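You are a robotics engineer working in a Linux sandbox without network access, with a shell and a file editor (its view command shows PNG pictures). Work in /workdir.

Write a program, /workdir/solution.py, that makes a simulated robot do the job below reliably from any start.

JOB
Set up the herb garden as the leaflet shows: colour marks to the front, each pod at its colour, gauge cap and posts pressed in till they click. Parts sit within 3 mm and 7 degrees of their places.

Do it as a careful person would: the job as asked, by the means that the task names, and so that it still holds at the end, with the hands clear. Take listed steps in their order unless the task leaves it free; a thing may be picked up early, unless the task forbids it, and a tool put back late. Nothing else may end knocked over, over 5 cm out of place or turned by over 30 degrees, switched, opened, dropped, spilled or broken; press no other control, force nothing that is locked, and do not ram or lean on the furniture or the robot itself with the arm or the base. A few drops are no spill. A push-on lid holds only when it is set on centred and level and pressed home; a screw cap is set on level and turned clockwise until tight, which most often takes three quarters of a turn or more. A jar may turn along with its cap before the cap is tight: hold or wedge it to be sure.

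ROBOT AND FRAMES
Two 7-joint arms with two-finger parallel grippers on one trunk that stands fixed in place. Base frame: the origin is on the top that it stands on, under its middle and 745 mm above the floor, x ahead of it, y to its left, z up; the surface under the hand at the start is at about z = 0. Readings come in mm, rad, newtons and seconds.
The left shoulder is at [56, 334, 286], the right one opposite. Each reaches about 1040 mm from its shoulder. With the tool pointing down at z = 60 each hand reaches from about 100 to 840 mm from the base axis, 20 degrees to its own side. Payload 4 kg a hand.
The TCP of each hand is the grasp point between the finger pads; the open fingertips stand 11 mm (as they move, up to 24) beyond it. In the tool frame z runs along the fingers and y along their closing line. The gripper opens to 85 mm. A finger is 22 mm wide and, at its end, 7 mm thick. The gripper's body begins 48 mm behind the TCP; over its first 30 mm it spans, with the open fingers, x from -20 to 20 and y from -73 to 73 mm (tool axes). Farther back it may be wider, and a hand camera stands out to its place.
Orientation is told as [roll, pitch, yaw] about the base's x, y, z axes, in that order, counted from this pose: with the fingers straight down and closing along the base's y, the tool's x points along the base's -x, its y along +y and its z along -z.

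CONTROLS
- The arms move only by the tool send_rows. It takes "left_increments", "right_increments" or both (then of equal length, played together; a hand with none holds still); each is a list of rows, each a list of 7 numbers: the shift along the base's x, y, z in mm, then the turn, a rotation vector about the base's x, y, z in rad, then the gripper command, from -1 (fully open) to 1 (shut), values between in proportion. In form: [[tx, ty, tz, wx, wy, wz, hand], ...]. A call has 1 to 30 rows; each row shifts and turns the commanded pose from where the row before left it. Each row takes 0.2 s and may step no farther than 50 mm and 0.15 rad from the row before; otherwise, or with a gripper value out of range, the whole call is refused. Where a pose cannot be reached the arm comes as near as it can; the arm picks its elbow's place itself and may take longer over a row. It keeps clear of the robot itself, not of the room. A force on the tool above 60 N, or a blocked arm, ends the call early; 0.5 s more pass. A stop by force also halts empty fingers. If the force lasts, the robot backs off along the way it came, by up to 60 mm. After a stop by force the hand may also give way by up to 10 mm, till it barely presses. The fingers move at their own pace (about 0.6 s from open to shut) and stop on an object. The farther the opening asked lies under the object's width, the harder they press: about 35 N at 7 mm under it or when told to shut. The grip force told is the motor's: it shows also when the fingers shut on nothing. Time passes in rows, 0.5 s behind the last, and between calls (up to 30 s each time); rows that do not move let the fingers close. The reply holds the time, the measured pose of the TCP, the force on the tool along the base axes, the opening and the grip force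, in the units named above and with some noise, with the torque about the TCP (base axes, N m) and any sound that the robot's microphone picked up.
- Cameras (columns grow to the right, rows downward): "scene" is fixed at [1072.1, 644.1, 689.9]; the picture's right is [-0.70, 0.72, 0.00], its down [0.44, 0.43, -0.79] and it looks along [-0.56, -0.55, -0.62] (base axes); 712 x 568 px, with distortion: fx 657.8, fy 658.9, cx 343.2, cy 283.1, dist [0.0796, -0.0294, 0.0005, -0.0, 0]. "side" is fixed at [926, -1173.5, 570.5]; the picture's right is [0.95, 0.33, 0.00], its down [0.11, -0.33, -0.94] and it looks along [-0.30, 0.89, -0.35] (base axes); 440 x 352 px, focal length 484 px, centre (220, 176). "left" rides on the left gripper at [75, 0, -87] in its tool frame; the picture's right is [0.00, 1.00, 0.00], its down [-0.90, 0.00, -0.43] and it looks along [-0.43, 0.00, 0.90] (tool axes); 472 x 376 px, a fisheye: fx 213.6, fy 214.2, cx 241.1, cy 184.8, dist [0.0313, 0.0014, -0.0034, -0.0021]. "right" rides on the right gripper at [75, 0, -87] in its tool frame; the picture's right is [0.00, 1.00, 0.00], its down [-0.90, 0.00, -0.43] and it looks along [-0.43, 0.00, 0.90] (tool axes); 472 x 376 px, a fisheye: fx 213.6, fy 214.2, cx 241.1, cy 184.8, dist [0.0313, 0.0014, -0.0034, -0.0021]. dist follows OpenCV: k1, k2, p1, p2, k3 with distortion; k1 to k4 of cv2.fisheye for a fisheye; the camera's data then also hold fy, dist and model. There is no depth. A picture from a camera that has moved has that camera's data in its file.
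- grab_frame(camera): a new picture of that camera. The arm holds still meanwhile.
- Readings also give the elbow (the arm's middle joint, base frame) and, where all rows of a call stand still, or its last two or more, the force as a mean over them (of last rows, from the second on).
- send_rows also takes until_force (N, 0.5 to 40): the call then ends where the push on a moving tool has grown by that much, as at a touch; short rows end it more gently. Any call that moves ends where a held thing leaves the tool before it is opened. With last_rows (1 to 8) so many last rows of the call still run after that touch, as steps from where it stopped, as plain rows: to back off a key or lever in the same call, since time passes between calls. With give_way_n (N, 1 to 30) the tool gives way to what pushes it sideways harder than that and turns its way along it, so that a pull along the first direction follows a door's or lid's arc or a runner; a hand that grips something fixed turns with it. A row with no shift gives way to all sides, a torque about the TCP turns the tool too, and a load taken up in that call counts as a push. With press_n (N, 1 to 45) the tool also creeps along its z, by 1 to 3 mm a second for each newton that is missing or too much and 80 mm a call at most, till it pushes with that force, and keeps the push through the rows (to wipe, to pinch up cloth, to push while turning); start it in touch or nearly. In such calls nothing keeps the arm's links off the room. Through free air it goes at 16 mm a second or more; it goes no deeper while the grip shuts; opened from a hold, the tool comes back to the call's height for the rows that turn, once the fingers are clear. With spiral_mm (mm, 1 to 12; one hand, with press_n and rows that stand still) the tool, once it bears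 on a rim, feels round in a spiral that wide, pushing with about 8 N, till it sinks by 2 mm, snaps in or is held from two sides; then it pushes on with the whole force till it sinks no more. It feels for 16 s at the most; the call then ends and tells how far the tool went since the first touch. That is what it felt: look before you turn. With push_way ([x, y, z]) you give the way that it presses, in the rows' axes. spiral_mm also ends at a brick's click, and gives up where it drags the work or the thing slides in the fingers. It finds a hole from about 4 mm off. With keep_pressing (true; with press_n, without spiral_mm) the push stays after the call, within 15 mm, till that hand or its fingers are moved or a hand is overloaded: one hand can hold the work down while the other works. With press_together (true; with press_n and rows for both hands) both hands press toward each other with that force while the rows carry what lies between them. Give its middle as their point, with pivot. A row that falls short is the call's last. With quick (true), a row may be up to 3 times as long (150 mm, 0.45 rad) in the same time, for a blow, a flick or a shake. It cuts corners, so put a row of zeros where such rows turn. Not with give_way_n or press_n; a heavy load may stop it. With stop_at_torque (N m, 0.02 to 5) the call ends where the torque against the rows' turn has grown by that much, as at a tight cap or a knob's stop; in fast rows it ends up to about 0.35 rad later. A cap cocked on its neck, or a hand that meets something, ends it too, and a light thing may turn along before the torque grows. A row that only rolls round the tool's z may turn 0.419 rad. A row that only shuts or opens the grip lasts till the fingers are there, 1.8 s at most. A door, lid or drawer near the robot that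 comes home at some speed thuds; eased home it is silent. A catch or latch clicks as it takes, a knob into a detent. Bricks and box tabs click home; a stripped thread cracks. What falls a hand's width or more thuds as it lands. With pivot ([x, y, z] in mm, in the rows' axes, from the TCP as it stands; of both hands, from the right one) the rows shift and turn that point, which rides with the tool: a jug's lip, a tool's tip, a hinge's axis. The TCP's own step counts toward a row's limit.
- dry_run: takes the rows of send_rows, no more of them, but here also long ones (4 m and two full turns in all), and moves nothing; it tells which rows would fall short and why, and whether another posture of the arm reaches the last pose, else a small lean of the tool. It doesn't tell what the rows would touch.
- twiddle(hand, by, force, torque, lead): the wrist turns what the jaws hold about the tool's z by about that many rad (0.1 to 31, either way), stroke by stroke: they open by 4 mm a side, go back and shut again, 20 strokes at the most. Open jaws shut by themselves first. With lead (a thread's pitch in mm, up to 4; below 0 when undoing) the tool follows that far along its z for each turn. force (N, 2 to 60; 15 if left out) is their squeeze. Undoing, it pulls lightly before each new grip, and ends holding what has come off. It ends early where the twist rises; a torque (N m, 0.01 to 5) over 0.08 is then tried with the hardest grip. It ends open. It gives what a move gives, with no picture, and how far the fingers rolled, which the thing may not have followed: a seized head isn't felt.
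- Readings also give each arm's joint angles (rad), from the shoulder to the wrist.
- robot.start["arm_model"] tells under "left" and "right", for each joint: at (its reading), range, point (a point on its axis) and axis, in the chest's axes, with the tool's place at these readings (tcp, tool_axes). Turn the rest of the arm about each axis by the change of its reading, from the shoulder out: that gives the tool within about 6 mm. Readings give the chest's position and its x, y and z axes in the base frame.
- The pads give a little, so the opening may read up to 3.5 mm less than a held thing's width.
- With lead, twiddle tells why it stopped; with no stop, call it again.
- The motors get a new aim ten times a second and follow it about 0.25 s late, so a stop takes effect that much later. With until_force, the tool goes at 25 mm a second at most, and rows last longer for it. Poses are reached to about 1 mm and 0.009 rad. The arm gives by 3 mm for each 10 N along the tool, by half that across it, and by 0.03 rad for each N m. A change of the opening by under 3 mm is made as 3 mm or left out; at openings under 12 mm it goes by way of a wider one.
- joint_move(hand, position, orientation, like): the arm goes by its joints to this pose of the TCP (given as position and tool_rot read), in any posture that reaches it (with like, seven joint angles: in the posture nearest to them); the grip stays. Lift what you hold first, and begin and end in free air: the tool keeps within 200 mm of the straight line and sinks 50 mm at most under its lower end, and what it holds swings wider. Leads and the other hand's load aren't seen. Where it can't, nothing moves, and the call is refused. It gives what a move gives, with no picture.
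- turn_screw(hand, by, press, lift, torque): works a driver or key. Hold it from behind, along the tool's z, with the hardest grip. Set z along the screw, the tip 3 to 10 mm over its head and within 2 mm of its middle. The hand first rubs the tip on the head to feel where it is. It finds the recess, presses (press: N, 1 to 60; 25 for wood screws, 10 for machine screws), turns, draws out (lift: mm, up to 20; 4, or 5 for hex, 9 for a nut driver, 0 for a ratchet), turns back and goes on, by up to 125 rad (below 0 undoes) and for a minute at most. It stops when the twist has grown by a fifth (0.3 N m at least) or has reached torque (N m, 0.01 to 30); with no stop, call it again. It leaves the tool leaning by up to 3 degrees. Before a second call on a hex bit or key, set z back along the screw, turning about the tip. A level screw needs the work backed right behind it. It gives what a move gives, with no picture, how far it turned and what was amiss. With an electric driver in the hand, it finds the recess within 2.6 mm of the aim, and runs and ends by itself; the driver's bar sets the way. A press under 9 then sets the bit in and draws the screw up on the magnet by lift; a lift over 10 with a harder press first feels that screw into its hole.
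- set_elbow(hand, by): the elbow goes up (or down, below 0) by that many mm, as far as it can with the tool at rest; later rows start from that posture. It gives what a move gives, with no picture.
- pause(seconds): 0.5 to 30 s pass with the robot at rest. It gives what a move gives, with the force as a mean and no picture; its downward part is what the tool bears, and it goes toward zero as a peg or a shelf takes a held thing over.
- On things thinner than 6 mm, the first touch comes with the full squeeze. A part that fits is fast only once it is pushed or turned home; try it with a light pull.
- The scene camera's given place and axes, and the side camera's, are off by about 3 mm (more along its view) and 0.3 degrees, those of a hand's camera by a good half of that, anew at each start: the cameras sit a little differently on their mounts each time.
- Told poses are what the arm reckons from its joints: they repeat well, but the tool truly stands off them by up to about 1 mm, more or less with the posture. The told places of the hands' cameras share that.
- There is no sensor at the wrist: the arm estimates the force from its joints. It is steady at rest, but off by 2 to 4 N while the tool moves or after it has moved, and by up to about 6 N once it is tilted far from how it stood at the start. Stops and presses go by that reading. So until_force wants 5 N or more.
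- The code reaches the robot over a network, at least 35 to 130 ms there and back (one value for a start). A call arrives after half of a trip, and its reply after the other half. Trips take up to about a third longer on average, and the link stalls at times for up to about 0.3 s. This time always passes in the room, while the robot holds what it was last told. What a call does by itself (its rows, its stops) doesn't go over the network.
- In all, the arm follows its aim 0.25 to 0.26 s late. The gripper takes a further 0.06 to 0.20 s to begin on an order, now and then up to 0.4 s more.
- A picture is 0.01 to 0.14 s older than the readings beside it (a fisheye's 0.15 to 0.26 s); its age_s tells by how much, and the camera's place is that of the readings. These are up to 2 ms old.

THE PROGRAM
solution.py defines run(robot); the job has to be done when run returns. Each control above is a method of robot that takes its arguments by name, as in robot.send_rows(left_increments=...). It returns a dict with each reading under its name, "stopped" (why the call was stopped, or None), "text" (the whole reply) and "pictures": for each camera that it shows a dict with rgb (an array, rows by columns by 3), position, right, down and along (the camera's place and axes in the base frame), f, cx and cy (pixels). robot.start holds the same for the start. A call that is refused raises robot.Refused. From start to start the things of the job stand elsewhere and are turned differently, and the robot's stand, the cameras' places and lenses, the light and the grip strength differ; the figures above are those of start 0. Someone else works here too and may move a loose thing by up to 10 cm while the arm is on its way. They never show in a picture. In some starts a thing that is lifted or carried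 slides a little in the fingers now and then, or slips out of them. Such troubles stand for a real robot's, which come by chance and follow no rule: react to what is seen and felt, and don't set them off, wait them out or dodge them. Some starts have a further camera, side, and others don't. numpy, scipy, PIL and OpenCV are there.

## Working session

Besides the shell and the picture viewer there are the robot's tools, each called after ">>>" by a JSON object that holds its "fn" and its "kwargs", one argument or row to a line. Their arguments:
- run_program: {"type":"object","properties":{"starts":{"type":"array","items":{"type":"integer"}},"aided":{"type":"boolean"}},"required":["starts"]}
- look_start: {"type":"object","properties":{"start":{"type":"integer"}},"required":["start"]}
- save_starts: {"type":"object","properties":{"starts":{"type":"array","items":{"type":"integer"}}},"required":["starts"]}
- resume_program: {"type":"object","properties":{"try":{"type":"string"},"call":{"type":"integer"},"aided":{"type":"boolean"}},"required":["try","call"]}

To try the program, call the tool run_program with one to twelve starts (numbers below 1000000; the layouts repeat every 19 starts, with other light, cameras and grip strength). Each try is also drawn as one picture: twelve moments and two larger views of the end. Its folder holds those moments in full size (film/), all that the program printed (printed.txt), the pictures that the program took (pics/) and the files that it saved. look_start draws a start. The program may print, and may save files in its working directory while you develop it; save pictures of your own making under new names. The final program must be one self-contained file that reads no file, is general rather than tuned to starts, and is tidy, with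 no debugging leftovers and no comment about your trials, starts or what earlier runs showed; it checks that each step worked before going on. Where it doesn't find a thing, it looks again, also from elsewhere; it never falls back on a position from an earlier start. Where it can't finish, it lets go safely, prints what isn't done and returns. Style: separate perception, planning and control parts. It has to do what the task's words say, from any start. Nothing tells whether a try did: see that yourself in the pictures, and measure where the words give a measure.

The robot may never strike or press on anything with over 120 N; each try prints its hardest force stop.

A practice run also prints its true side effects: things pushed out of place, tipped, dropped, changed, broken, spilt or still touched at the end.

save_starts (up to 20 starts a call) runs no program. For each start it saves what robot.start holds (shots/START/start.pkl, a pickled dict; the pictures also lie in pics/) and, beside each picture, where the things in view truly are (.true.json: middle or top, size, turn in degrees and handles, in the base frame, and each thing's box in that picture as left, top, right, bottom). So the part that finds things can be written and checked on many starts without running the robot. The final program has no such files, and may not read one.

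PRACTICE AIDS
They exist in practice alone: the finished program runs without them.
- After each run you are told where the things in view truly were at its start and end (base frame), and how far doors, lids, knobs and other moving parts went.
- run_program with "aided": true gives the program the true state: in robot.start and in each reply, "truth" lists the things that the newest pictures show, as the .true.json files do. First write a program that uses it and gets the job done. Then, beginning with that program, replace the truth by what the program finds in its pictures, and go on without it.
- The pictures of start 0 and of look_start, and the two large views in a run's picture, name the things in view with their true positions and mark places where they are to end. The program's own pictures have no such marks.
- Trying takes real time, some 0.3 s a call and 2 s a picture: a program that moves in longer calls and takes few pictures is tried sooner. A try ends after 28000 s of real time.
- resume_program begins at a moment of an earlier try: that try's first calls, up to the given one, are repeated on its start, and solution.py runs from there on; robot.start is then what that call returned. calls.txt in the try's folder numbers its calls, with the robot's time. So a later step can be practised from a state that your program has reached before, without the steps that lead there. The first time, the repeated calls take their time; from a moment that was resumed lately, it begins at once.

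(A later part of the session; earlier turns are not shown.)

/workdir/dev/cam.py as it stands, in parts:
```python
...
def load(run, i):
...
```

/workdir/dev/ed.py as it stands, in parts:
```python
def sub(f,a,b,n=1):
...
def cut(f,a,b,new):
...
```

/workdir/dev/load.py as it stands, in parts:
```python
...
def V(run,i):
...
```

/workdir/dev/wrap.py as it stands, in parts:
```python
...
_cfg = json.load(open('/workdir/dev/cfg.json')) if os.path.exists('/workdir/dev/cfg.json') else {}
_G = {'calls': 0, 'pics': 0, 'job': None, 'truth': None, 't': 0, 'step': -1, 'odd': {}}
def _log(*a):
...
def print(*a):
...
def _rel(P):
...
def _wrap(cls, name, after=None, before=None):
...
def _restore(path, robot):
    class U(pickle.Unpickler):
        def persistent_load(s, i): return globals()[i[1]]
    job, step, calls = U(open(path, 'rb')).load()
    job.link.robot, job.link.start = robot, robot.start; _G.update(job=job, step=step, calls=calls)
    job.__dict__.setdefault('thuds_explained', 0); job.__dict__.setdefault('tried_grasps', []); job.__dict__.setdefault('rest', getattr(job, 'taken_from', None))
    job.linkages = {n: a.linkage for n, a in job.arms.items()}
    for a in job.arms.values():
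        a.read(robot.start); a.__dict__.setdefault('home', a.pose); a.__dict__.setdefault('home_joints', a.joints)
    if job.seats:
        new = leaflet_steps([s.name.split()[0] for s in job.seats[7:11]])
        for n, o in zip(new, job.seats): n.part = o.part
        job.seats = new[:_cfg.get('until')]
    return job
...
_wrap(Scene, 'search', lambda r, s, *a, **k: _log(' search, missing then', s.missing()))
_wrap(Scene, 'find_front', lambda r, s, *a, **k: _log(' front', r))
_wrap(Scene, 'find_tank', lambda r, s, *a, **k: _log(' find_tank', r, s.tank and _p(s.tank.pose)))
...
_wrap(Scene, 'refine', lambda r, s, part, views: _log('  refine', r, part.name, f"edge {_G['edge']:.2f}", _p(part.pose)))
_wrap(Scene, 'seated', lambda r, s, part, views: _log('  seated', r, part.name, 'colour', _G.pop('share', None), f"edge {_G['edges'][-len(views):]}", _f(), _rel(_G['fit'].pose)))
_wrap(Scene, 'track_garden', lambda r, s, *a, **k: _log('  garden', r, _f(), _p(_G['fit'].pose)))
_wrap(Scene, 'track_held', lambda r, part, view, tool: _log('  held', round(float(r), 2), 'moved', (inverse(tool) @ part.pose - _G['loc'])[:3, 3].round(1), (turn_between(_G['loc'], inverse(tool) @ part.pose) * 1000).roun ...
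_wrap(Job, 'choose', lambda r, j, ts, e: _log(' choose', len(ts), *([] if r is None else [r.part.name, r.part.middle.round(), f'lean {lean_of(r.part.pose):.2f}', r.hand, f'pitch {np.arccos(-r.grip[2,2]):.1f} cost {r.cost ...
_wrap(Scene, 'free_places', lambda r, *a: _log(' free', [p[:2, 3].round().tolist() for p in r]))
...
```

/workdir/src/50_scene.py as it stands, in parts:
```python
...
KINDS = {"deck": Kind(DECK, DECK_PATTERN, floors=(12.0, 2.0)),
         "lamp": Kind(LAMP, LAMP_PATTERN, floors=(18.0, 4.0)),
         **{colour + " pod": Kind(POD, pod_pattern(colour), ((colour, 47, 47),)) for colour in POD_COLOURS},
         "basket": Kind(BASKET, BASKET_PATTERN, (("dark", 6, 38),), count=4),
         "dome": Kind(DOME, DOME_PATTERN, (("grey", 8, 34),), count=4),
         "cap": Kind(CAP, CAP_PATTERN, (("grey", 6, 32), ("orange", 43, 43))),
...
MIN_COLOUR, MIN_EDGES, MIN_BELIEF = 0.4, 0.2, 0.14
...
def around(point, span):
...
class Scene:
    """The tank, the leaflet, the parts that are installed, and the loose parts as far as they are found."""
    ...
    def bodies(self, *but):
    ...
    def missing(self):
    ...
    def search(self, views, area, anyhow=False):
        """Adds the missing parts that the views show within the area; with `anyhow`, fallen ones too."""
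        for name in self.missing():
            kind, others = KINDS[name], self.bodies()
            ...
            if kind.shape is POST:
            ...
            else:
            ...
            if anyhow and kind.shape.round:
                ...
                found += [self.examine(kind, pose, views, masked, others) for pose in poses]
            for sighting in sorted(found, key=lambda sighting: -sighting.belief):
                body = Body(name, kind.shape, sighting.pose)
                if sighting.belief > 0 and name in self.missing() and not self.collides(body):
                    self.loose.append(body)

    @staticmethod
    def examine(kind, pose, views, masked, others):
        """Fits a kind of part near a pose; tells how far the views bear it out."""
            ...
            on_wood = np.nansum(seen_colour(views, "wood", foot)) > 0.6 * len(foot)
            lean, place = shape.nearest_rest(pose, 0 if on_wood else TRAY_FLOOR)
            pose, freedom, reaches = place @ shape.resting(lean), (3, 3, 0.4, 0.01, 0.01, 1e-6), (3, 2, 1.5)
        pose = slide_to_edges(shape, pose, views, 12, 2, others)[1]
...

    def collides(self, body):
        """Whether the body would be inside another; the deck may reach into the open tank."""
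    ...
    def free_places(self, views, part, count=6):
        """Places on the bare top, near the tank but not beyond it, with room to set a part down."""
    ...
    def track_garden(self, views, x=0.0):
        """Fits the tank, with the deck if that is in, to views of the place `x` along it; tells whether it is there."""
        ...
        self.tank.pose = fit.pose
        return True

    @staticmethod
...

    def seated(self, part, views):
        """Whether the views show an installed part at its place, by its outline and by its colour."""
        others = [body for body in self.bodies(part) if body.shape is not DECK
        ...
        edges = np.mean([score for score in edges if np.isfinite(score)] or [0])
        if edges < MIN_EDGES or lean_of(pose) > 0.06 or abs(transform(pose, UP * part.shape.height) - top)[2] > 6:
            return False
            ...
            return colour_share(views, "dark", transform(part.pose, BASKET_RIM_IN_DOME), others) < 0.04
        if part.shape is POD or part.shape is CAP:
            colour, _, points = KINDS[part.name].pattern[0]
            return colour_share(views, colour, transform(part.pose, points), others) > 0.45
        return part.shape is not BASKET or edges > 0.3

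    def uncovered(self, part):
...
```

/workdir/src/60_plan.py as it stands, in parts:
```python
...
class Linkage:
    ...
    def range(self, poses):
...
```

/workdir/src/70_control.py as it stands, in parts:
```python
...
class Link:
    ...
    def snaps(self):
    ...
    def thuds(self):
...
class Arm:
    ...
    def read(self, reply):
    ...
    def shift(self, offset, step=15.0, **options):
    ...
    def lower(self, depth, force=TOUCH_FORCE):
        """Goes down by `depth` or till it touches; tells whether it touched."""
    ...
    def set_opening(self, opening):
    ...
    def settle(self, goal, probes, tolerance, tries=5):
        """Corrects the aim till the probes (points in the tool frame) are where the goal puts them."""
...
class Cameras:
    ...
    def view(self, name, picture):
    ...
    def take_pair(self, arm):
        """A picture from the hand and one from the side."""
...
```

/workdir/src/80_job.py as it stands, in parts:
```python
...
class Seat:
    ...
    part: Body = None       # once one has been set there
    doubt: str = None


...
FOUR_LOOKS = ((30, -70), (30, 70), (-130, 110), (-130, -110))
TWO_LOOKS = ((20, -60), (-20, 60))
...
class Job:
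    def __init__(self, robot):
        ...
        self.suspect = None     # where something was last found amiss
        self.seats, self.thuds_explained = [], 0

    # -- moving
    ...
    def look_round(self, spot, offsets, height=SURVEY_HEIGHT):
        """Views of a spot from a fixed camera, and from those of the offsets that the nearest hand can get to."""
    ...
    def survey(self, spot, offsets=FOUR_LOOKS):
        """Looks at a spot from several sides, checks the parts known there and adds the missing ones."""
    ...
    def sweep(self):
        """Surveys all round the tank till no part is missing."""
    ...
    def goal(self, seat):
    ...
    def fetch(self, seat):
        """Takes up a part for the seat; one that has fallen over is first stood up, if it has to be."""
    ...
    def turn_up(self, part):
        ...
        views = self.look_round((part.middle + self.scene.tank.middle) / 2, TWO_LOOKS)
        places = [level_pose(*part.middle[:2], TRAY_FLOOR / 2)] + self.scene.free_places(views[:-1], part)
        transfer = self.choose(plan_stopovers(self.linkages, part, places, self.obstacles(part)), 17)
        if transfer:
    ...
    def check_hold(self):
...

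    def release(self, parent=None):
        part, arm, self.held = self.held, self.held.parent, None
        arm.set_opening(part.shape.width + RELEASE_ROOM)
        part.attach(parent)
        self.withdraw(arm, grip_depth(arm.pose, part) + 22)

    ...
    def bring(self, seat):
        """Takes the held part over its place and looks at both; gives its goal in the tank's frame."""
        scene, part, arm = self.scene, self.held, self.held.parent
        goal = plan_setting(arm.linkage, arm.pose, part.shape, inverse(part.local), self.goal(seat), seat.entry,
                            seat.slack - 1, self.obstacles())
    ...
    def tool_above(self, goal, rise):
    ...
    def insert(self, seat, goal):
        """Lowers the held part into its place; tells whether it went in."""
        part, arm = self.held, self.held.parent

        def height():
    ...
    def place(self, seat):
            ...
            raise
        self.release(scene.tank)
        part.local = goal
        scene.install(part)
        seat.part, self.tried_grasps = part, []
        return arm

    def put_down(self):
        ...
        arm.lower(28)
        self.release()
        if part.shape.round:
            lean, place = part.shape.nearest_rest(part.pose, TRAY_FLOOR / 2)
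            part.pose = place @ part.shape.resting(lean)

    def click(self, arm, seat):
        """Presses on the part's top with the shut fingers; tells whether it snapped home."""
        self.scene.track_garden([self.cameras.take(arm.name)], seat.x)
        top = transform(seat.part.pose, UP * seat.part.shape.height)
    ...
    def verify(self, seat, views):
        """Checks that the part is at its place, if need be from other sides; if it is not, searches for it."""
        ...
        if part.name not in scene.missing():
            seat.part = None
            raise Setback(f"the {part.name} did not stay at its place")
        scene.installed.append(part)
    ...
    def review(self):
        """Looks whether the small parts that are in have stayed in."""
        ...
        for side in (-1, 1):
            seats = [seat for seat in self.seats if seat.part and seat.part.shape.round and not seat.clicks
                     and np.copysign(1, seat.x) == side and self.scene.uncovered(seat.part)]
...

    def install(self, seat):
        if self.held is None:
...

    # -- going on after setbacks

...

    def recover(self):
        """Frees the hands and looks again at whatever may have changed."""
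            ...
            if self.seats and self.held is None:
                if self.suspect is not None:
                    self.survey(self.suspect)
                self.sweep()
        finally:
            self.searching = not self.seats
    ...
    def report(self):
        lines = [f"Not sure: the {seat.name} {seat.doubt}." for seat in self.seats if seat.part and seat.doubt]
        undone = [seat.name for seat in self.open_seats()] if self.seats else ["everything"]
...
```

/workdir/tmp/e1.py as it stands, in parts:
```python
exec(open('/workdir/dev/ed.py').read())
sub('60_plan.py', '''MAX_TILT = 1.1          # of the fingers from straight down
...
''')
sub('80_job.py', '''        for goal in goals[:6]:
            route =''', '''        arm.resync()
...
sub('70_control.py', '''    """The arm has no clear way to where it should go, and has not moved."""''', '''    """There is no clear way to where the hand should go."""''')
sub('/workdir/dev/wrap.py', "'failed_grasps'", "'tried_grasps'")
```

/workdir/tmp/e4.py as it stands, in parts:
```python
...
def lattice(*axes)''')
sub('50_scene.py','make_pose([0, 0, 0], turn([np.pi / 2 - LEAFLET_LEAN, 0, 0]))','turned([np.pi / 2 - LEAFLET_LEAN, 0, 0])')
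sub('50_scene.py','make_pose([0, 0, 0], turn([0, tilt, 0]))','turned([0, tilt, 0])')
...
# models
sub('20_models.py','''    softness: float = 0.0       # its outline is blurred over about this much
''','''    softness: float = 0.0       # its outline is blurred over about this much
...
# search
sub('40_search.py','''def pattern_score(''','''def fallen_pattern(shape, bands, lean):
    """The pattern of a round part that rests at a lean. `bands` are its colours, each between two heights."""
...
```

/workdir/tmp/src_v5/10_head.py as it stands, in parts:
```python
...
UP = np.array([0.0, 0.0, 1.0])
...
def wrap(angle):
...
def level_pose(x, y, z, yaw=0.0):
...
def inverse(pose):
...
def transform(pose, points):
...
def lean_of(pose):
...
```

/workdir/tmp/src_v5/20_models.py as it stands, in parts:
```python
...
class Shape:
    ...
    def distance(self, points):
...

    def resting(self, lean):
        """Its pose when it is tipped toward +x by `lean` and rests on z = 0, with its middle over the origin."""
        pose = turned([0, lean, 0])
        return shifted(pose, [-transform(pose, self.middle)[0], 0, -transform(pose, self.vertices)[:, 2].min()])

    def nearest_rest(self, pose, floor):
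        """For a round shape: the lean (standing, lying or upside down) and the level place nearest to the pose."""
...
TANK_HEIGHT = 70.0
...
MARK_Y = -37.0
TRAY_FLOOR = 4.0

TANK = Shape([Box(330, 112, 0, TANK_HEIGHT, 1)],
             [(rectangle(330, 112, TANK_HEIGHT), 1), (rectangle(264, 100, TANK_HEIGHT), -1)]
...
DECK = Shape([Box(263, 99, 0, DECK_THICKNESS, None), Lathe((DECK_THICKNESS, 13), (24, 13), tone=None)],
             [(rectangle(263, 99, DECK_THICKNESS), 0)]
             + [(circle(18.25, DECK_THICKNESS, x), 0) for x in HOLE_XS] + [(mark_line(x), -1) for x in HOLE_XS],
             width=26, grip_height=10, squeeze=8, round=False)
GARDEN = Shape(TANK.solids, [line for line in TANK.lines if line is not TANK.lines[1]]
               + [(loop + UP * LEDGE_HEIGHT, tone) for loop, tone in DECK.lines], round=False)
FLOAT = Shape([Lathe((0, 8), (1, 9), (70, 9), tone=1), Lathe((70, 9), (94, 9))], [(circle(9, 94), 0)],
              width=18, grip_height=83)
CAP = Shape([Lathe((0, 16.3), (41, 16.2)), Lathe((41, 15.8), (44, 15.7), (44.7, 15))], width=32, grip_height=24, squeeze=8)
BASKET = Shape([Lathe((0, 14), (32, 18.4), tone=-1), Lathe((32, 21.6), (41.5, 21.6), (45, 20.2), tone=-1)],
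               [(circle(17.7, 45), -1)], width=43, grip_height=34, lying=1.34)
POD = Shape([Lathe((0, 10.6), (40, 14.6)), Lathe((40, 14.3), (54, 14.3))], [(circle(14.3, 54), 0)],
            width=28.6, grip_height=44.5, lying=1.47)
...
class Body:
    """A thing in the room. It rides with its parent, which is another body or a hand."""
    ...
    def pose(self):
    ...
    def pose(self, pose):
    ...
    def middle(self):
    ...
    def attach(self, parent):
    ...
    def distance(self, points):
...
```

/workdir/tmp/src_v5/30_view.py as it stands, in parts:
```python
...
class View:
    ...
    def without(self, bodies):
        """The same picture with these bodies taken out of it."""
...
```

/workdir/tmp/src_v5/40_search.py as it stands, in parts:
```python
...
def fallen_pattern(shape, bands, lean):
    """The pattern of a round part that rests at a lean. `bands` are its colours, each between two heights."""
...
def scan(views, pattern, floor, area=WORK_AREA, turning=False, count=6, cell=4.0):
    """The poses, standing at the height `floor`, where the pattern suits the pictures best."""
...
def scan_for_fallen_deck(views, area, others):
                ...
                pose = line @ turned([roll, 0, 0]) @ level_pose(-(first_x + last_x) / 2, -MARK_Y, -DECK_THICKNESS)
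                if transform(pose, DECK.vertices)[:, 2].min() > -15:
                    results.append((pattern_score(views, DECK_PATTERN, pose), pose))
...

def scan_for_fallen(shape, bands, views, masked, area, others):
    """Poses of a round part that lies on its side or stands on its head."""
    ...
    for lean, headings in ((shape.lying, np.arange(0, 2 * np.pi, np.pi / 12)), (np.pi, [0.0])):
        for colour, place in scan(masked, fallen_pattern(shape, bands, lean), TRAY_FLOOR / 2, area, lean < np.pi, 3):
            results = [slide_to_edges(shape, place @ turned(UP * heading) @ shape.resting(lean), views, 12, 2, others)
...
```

```bash
cd /workdir && cp -r src tmp/src_v6 && cat > tmp/e2.py <<'EOF'
exec(open('/workdir/dev/ed.py').read())
# models
sub('20_models.py', '''    def resting(self, lean):''', '''    def floor(self, pose):
        """The height of its lowest point."""
        return transform(pose, self.vertices)[:, 2].min()

    def resting(self, lean):''')
sub('20_models.py', '''0, -transform(pose, self.vertices)[:, 2].min()])''', '''0, -self.floor(pose)])''')
sub('20_models.py', '''TRAY_FLOOR = 4.0
''', '''TRAY_FLOOR = 4.0
RAISED = 30.0           # a part whose lowest point is above this rests on the garden
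''')
# search
sub('40_search.py', 'if transform(pose, DECK.vertices)[:, 2].min() > -15:', 'if DECK.floor(pose) > -15:')
sub('40_search.py', 'def scan_for_fallen(shape, bands, views, masked, area, others):', 'def scan_for_fallen(shape, bands, views, masked, area, others, floor=TRAY_FLOOR / 2):')
sub('40_search.py', 'fallen_pattern(shape, bands, lean), TRAY_FLOOR / 2, area,', 'fallen_pattern(shape, bands, lean), floor, area,')
# scene
sub('50_scene.py', '''            for sighting in sorted(found, key=lambda sighting: -sighting.belief):
                body = Body(name, kind.shape, sighting.pose)
                if sighting.belief > 0 and name in self.missing() and not self.collides(body):
                    self.loose.append(body)
''', '''            self.accept(name, found)

    def search_garden(self, views):
        """Adds the missing small parts that stand or lie on top of the garden."""
        for name in [name for name in self.missing() if KINDS[name].shape.round]:
            kind, others, area = KINDS[name], self.bodies(), around(self.tank.middle, 170)
            masked = [view.without([body for body in others if body.shape.round]) for view in views]
            poses = [pose for colour, pose in scan(masked, kind.pattern, TANK_HEIGHT, area) if colour > MIN_COLOUR]
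            poses += scan_for_fallen(kind.shape, kind.bands, views, masked, area, others, TANK_HEIGHT)
            self.accept(name, [self.examine(kind, pose, views, masked, others) for pose in poses
                               if self.tank.distance(transform(pose, kind.shape.middle) * [1, 1, 0]) < 1])

    def accept(self, name, sightings):
        for sighting in sorted(sightings, key=lambda sighting: -sighting.belief):
            body = Body(name, KINDS[name].shape, sighting.pose)
            if sighting.belief > 0 and name in self.missing() and not self.collides(body):
                self.loose.append(body)
''')
sub('50_scene.py', '''            lean, place = shape.nearest_rest(pose, 0 if on_wood else TRAY_FLOOR)
''', '''            floor = shape.floor(pose) if shape.floor(pose) > RAISED else 0 if on_wood else TRAY_FLOOR
            lean, place = shape.nearest_rest(pose, floor)
''')
sub('50_scene.py', '''    def seated(self, part, views):
        """Whether the views show an installed part at its place, by its outline and by its colour."""''',
'''    def seated(self, part, views, least_edges=MIN_EDGES):
        """Whether the views show a part at its place in the garden, by its outline and by its colour."""''')
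sub('50_scene.py', 'if edges < MIN_EDGES or lean_of(pose) > 0.06', 'if edges < least_edges or lean_of(pose) > 0.06')
sub('50_scene.py', '''        if part.shape is POD or part.shape is CAP:''', '''        if any(part.shape is shape for shape in (POD, CAP, FLOAT)):''')
# job
sub('80_job.py', '''    doubt: str = None
''', '''    done: bool = False      # once that has been pressed home or seen there
    doubt: str = None
''')
sub('80_job.py', '''        self.seats, self.thuds_explained = [], 0
''', '''        self.seats = []
        self.thuds_explained = self.snaps_explained = 0
''')
sub('80_job.py', '''        places = [level_pose(*part.middle[:2], TRAY_FLOOR / 2)] + self.scene.free_places(views[:-1], part)
''', '''        places = self.scene.free_places(views[:-1], part)
        if part.shape.floor(part.pose) < RAISED:
            places.append(level_pose(*part.middle[:2], TRAY_FLOOR / 2))
''')
sub('80_job.py', '''        self.release(scene.tank)
        part.local = goal
        scene.install(part)
        seat.part, self.tried_grasps = part, []
        return arm
''', '''        self.release()
        self.occupy(seat, part, goal)

    def occupy(self, seat, part, local):
        part.parent, part.local = self.scene.tank, local
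        self.scene.install(part)
        seat.part, seat.doubt, self.tried_grasps = part, None, []
''')
sub('80_job.py', '''        scene, part, arm = self.scene, self.held, self.held.parent
        try:''', '''        part, arm = self.held, self.held.parent
        try:''')
sub('80_job.py', '''    def release(self, parent=None):''', '''    def release(self):''')
sub('80_job.py', '''        part.attach(parent)
''', '''        part.attach(None)
''')
sub('80_job.py', 'part.shape.nearest_rest(part.pose, TRAY_FLOOR / 2)', 'part.shape.nearest_rest(part.pose, part.shape.floor(self.rest))')
sub('80_job.py', '''            seat.part = None
            raise''', '''            seat.part, seat.done = None, False
            raise''')
sub('80_job.py', 'if seat.part and seat.part.shape.round and not seat.clicks', 'if seat.done and seat.part.shape.round and not seat.clicks')
cut('80_job.py', '    def install(self, seat):', '    # -- going on after setbacks', '''    def secure(self, seat):
        """Presses a part that is at its place till it clicks, if it is to click, or else looks at it."""
        arm = min(self.arms.values(), key=lambda arm: np.linalg.norm(arm.pose[:3, 3] - seat.part.middle))
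        clicked = seat.clicks and (self.link.snaps() > self.snaps_explained or any(self.click(arm, seat) for _ in range(3)))
        if not clicked:
            seat.doubt = "was not heard to click" if seat.clicks else None
            views = self.cameras.take_pair(arm)
            self.scene.track_garden(views[:1], seat.x)
            self.verify(seat, views)
        seat.done, self.snaps_explained = True, self.link.snaps()

    def install(self, seat):
        if seat.part is None:
            if self.held is None:
                self.fetch(seat)
            self.place(seat)
        self.secure(seat)

    def open_seats(self):
        return [seat for seat in self.seats if not seat.done]

    def advance(self):
        """Does the first step of the leaflet that is not done."""
        for seat in self.open_seats()[:1]:
            if self.held is None and seat.part is None and (self.link.thuds() > self.thuds_explained or seat is self.seats[-1]):
                self.review()
            self.install(seat)

''')
sub('80_job.py', '''    def recover(self):''', '''    def search_seats(self):
        """Looks whether a lost part has dropped into a place: into its own, or into one that it has to be taken from."""
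        scene, shape = self.scene, KINDS[self.open_seats()[0].name].shape
        for seat in self.open_seats():
            names = [name for name in scene.missing() if KINDS[name].shape is shape]
            if names and seat.part is None and KINDS[seat.name].shape is shape and shape is not DECK:
                views = self.look_round(transform(self.goal(seat), shape.middle), TWO_LOOKS, 220)
                scene.track_garden(views[:-1], seat.x)
                for part in [Body(name, shape, self.goal(seat)) for name in names]:
                    if seat.part is None and scene.seated(part, views, 0.3):
                        scene.loose.append(part)
                        if part.name == seat.name:
                            self.occupy(seat, part, level_pose(seat.x, 0, seat.z))

    def search_lost(self):
        """Looks where something was amiss; for what is still missing, in the places, all round, and on the garden."""
        if self.suspect is not None:
            self.survey(self.suspect)
        self.search_seats()
        self.sweep()
        if self.scene.missing() and self.scene.tank.shape is GARDEN:
            self.scene.search_garden(self.look_round(self.scene.tank.middle, FOUR_LOOKS, 280))

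    def recover(self):''')
sub('80_job.py', '''                if self.suspect is not None:
                    self.survey(self.suspect)
                self.sweep()
        finally''', '''                self.search_lost()
        finally''')
sub('80_job.py', '''        lines = [f"Not sure: the {seat.name} {seat.doubt}." for seat in self.seats if seat.part and seat.doubt]''',
 '''        lines = [f"Not sure: the {seat.name} {seat.doubt}." for seat in self.seats if seat.done and seat.doubt]''')
# wrapper
W='/workdir/dev/wrap.py'
sub(W, "for n, o in zip(new, job.seats): n.part = o.part", "for n, o in zip(new, job.seats): n.part = o.part; n.done = o.__dict__.get('done', o.part is not None)\n        job.__dict__.setdefault('snaps_explained', job.link.snaps())")
sub(W, "lambda r, s, part, views: _log('  seated'", "lambda r, s, part, views, *a: _log('  seated'")
sub(W, "np.arccos(-r.grip[2,2])", "np.arccos(np.clip(-r.grip[2,2],-1,1))")
sub(W, "_wrap(Scene, 'find_front'", "_wrap(Scene, 'search_garden', lambda r, s, *a, **k: _log(' search garden, missing then', s.missing()))\n_wrap(Scene, 'find_front'")
EOF
python3 tmp/e2.py && dev/build.sh dev/wrap.py && grep -h "seated" runs/016_*/log.txt | python3 -c "
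import sys,re,collections,numpy as np
d=collections.defaultdict(list)
for l in sys.stdin:
    m=re.search(r'seated (\w+) (.*) colour (\S+) edge \[(.*?)\]',l)
    d[m[2].split()[-1],m[1]].append(np.nanmean([float(x) for x in m[4].split(',')]))
for k,v in d.items(): print(k,len(v),np.percentile(v,[0,10,50,100]).round(2))
"; cat dev/t19.py
```

```text
2341 solution.py
('deck', 'True') 12 [0.64 0.64 0.67 0.7 ]
('float', 'True') 12 [0.3  0.34 0.38 0.47]
('basket', 'True') 47 [0.34 0.65 0.7  0.76]
('pod', 'True') 44 [0.4  0.47 0.54 0.66]
('dome', 'True') 88 [0.24 0.32 0.38 0.52]
('lamp', 'True') 11 [0.52 0.55 0.62 0.67]
exec(open('dev/load.py').read())
out={}
for run in sys.argv[1:]:
    txt=open(f'runs/{run}/log.txt').read()
    seats=None; final=V(run,helds(run)[-1]); tank=[x for x in final.bodies if x.name=='tank'][0]
    parts=[(x.name,x.shape,inverse(tank.pose)@x.pose) for x in final.bodies if x.name not in('tank','leaflet','deck','lamp')]
    ns=[int(n) for n in re.findall(r'pic (\d+) scene #\d+\n(?:    .*\n)*  garden.*\n  seated',txt)]
    for n in ns[:-1]:
        h,s=V(run,n-1),V(run,n); sc=Scene(); sc.tank=[x for x in h.bodies if x.name=='tank'][0]
        sc.installed=[x for x in h.bodies if x.name not in('tank','leaflet') and np.linalg.norm((x.pose-sc.tank.pose)[:2,3])<150]
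        at=(inverse(sc.tank.pose)@h.tools[h.name][0])[0,3]
        for name,shape,loc in parts:
            if abs(loc[0,3]-at)>70 or shape in (FLOAT,POST): continue
            b=Body(name,shape,sc.tank.pose@loc); same=[x for x in sc.installed if x.shape is shape and np.linalg.norm(x.middle-b.middle)<5]
            here=[x for x in sc.installed if x.shape is not DECK and np.linalg.norm((x.middle-b.middle)[:2])<5]
            need={'dome':2,'pod':1,'basket':0,'cap':1}[name.split()[-1]]
            if len(here)-len(same)!=need: continue
            b=same[0] if same else b
            ok=sc.seated(b,[h,s]); e=[slide_to_edges(shape,b.pose,[v],1,1,[])[0] for v in (h,s)]
            pat=[(c,w,p) for c,w,p in KINDS[name].pattern if w>0][:1]
            if shape is DOME: col=[1-np.nanmean(seen_colour([v],'dark',transform(b.pose,circle(19.5,13,count=16)))) for v in (h,s)]
            elif shape is BASKET: col=[np.nanmean(seen_colour([v],'dark',transform(b.pose,circle(19.8,45,count=16)))) for v in (h,s)]
            else: col=[np.nanmean(seen_colour([v],pat[0][0],transform(b.pose,pat[0][2]))) for v in (h,s)]
            out.setdefault((name.split()[-1],bool(same)),[]).append([ok,*e,*col])
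for k in sorted(out):
    r=np.array(out[k],float); print(k,len(r),'ok',r[:,0].mean().round(2),*[f'{n}{np.nanpercentile(r[:,i+1],[0,5,50,95,100])}' for i,n in enumerate(('eh','es','ch','cs'))])
```

```bash
cd /workdir && cat > dev/t23.py <<'EOF'
# seated() on full and on empty seats, from the checking views
exec(open('dev/load.py').read())
out={}
cs=colour_share
def colour_share(*a):
    global last; last=cs(*a); return last
for run in sys.argv[1:]:
    txt=open(f'runs/{run}/log.txt').read()
    final=V(run,len(glob.glob(f'runs/{run}/v*.pkl'))); tank=[x for x in final.bodies if x.name=='tank'][0]
    parts=[(x.name,x.shape,inverse(tank.pose)@x.pose) for x in final.bodies if x.name not in('tank','leaflet','deck')]
    ns=[int(n) for n in re.findall(r'pic (\d+) scene #\d+\n(?:    .*\n)*  garden.*\n  seated',txt)]
    for n in ns:
        h,s=V(run,n-1),V(run,n); sc=Scene(); sc.tank=[x for x in h.bodies if x.name=='tank'][0]
        sc.installed=[x for x in h.bodies if x.name not in('tank','leaflet') and np.linalg.norm((x.pose-sc.tank.pose)[:2,3])<150]
        at=(inverse(sc.tank.pose)@h.tools[h.name][0])[0,3]
        for name,shape,loc in parts:
            if abs(loc[0,3]-at)>100: continue
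            b=Body(name,shape,sc.tank.pose@loc); same=[x for x in sc.installed if x.shape is shape and np.linalg.norm(x.middle-b.middle)<5]
            here=[x for x in sc.installed if x.shape is not DECK and np.linalg.norm((x.middle-b.middle)[:2])<5]
            need={'dome':2,'pod':1,'basket':0,'cap':1,'float':0,'post':0,'lamp':None}[name.split()[-1]]
            if need is None and len(sc.installed)<17 or need is not None and len(here)-len(same)!=need: continue
            b=same[0] if same else b; last=np.nan
            ok=sc.seated(b,[h,s],0.3)
            out.setdefault((name.split()[-1],bool(same)),[]).append([ok,last])
for k in sorted(out):
    r=np.array(out[k],float); print(k,len(r),'ok',r[:,0].mean().round(2),'colour',np.nanpercentile(r[:,1],[0,50,100]) if np.isfinite(r[:,1]).any() else '')
EOF
timeout 550 python3 dev/t23.py 016_start{34,36,37,38,39,41,42,43,44,45,46}
```

```text
('basket', False) 78 ok 0.03 colour 
('basket', True) 110 ok 1.0 colour 
('cap', False) 11 ok 0.0 colour 
('cap', True) 82 ok 0.98 colour [0.27 1.   1.  ]
('dome', False) 110 ok 0.0 colour [0.11 0.55 0.78]
('dome', True) 144 ok 0.91 colour [0. 0. 0.]
('float', False) 11 ok 0.0 colour 
('float', True) 11 ok 0.91 colour [0.78 0.97 1.  ]
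('lamp', False) 16 ok 0.0 colour 
('lamp', True) 11 ok 1.0 colour 
('pod', False) 110 ok 0.0 colour [0.   0.   0.13]
('pod', True) 110 ok 0.99 colour [0.75 0.98 1.  ]
('post', False) 70 ok 0.0 colour 
('post', True) 21 ok 0.95 colour 
```

```bash
cd /workdir && python3 - <<'EOF'
exec(open('/workdir/dev/ed.py').read())
sub('50_scene.py','(POD, CAP, FLOAT)','(POD, CAP, FLOAT, BASKET)')
sub('50_scene.py','        return part.shape is not BASKET or edges > 0.3\n','        return True\n')
EOF
sed -i "s/np.nanpercentile(r\[:,1\],\[0,50,100\])/np.nanpercentile(r[:,1],[0,5,50,95,100])/" dev/t23.py; timeout 550 python3 dev/t23.py 016_start{34,36,37,38,39,41,42,43,44,45,46} 013_start{22,23,24,25,26,27,28,29,30,32,33} | grep -E "basket|float"
```

```text
('basket', False) 157 ok 0.0 colour [0.36 0.36 0.37 0.37 0.37]
('basket', True) 220 ok 1.0 colour [0.84 0.92 0.99 1.   1.  ]
('float', False) 22 ok 0.0 colour 
('float', True) 22 ok 0.95 colour [0.76 0.78 0.97 1.   1.  ]
```

```bash
cd /workdir && python3 - <<'EOF'
exec(open('/workdir/dev/ed.py').read())
sub('50_scene.py','others) > 0.45\n','others) > 0.55\n')
EOF
cat >> dev/wrap.py <<'EOF'
_insert = Job.insert
def _dropping_over(j, seat, goal):
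    key = seat.name.split()[-1]
    if key in _cfg.get('over', []) and not _G.get('over' + key):
        _G['over' + key] = True
        arm, part = j.held.parent, j.held
        rng = np.random.default_rng(int(abs(j.scene.tank.pose[1, 3]) * 7 + sum(map(ord, key)) * 1000 + j.link.start['left_position'][0]) + _cfg.get('seed', 0))
        if rng.random() < _cfg.get('chance', 1):
            aside = rng.random() < _cfg.get('aside', 0.5) and key != 'lamp'
            if aside:
                a = rng.uniform(0, 2 * np.pi); arm.shift(rng.uniform(15, 50) * np.array([np.cos(a), np.sin(a), 0]))
            else:
                arm.settle(j.tool_above(goal, seat.entry + 5), transform(part.local, [[0, 0, 0]]), seat.play)
                arm.lower(rng.uniform(0, 0.6) * seat.entry + 1)
            _log(f'DROP {key} aside {aside} at', _rel(part.pose))
            asked = arm.asked; arm.set_opening(part.shape.width + 8); arm.shift(UP * 60); arm.set_opening(asked)
            j.check_hold()
    return _insert(j, seat, goal)
Job.insert = _dropping_over
EOF
echo '{"over": ["deck","float","cap","basket","pod","dome","post","lamp"], "chance": 0.55, "aside": 0.35}' > dev/cfg.json; dev/build.sh dev/wrap.py
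```

```text
2360 solution.py
```

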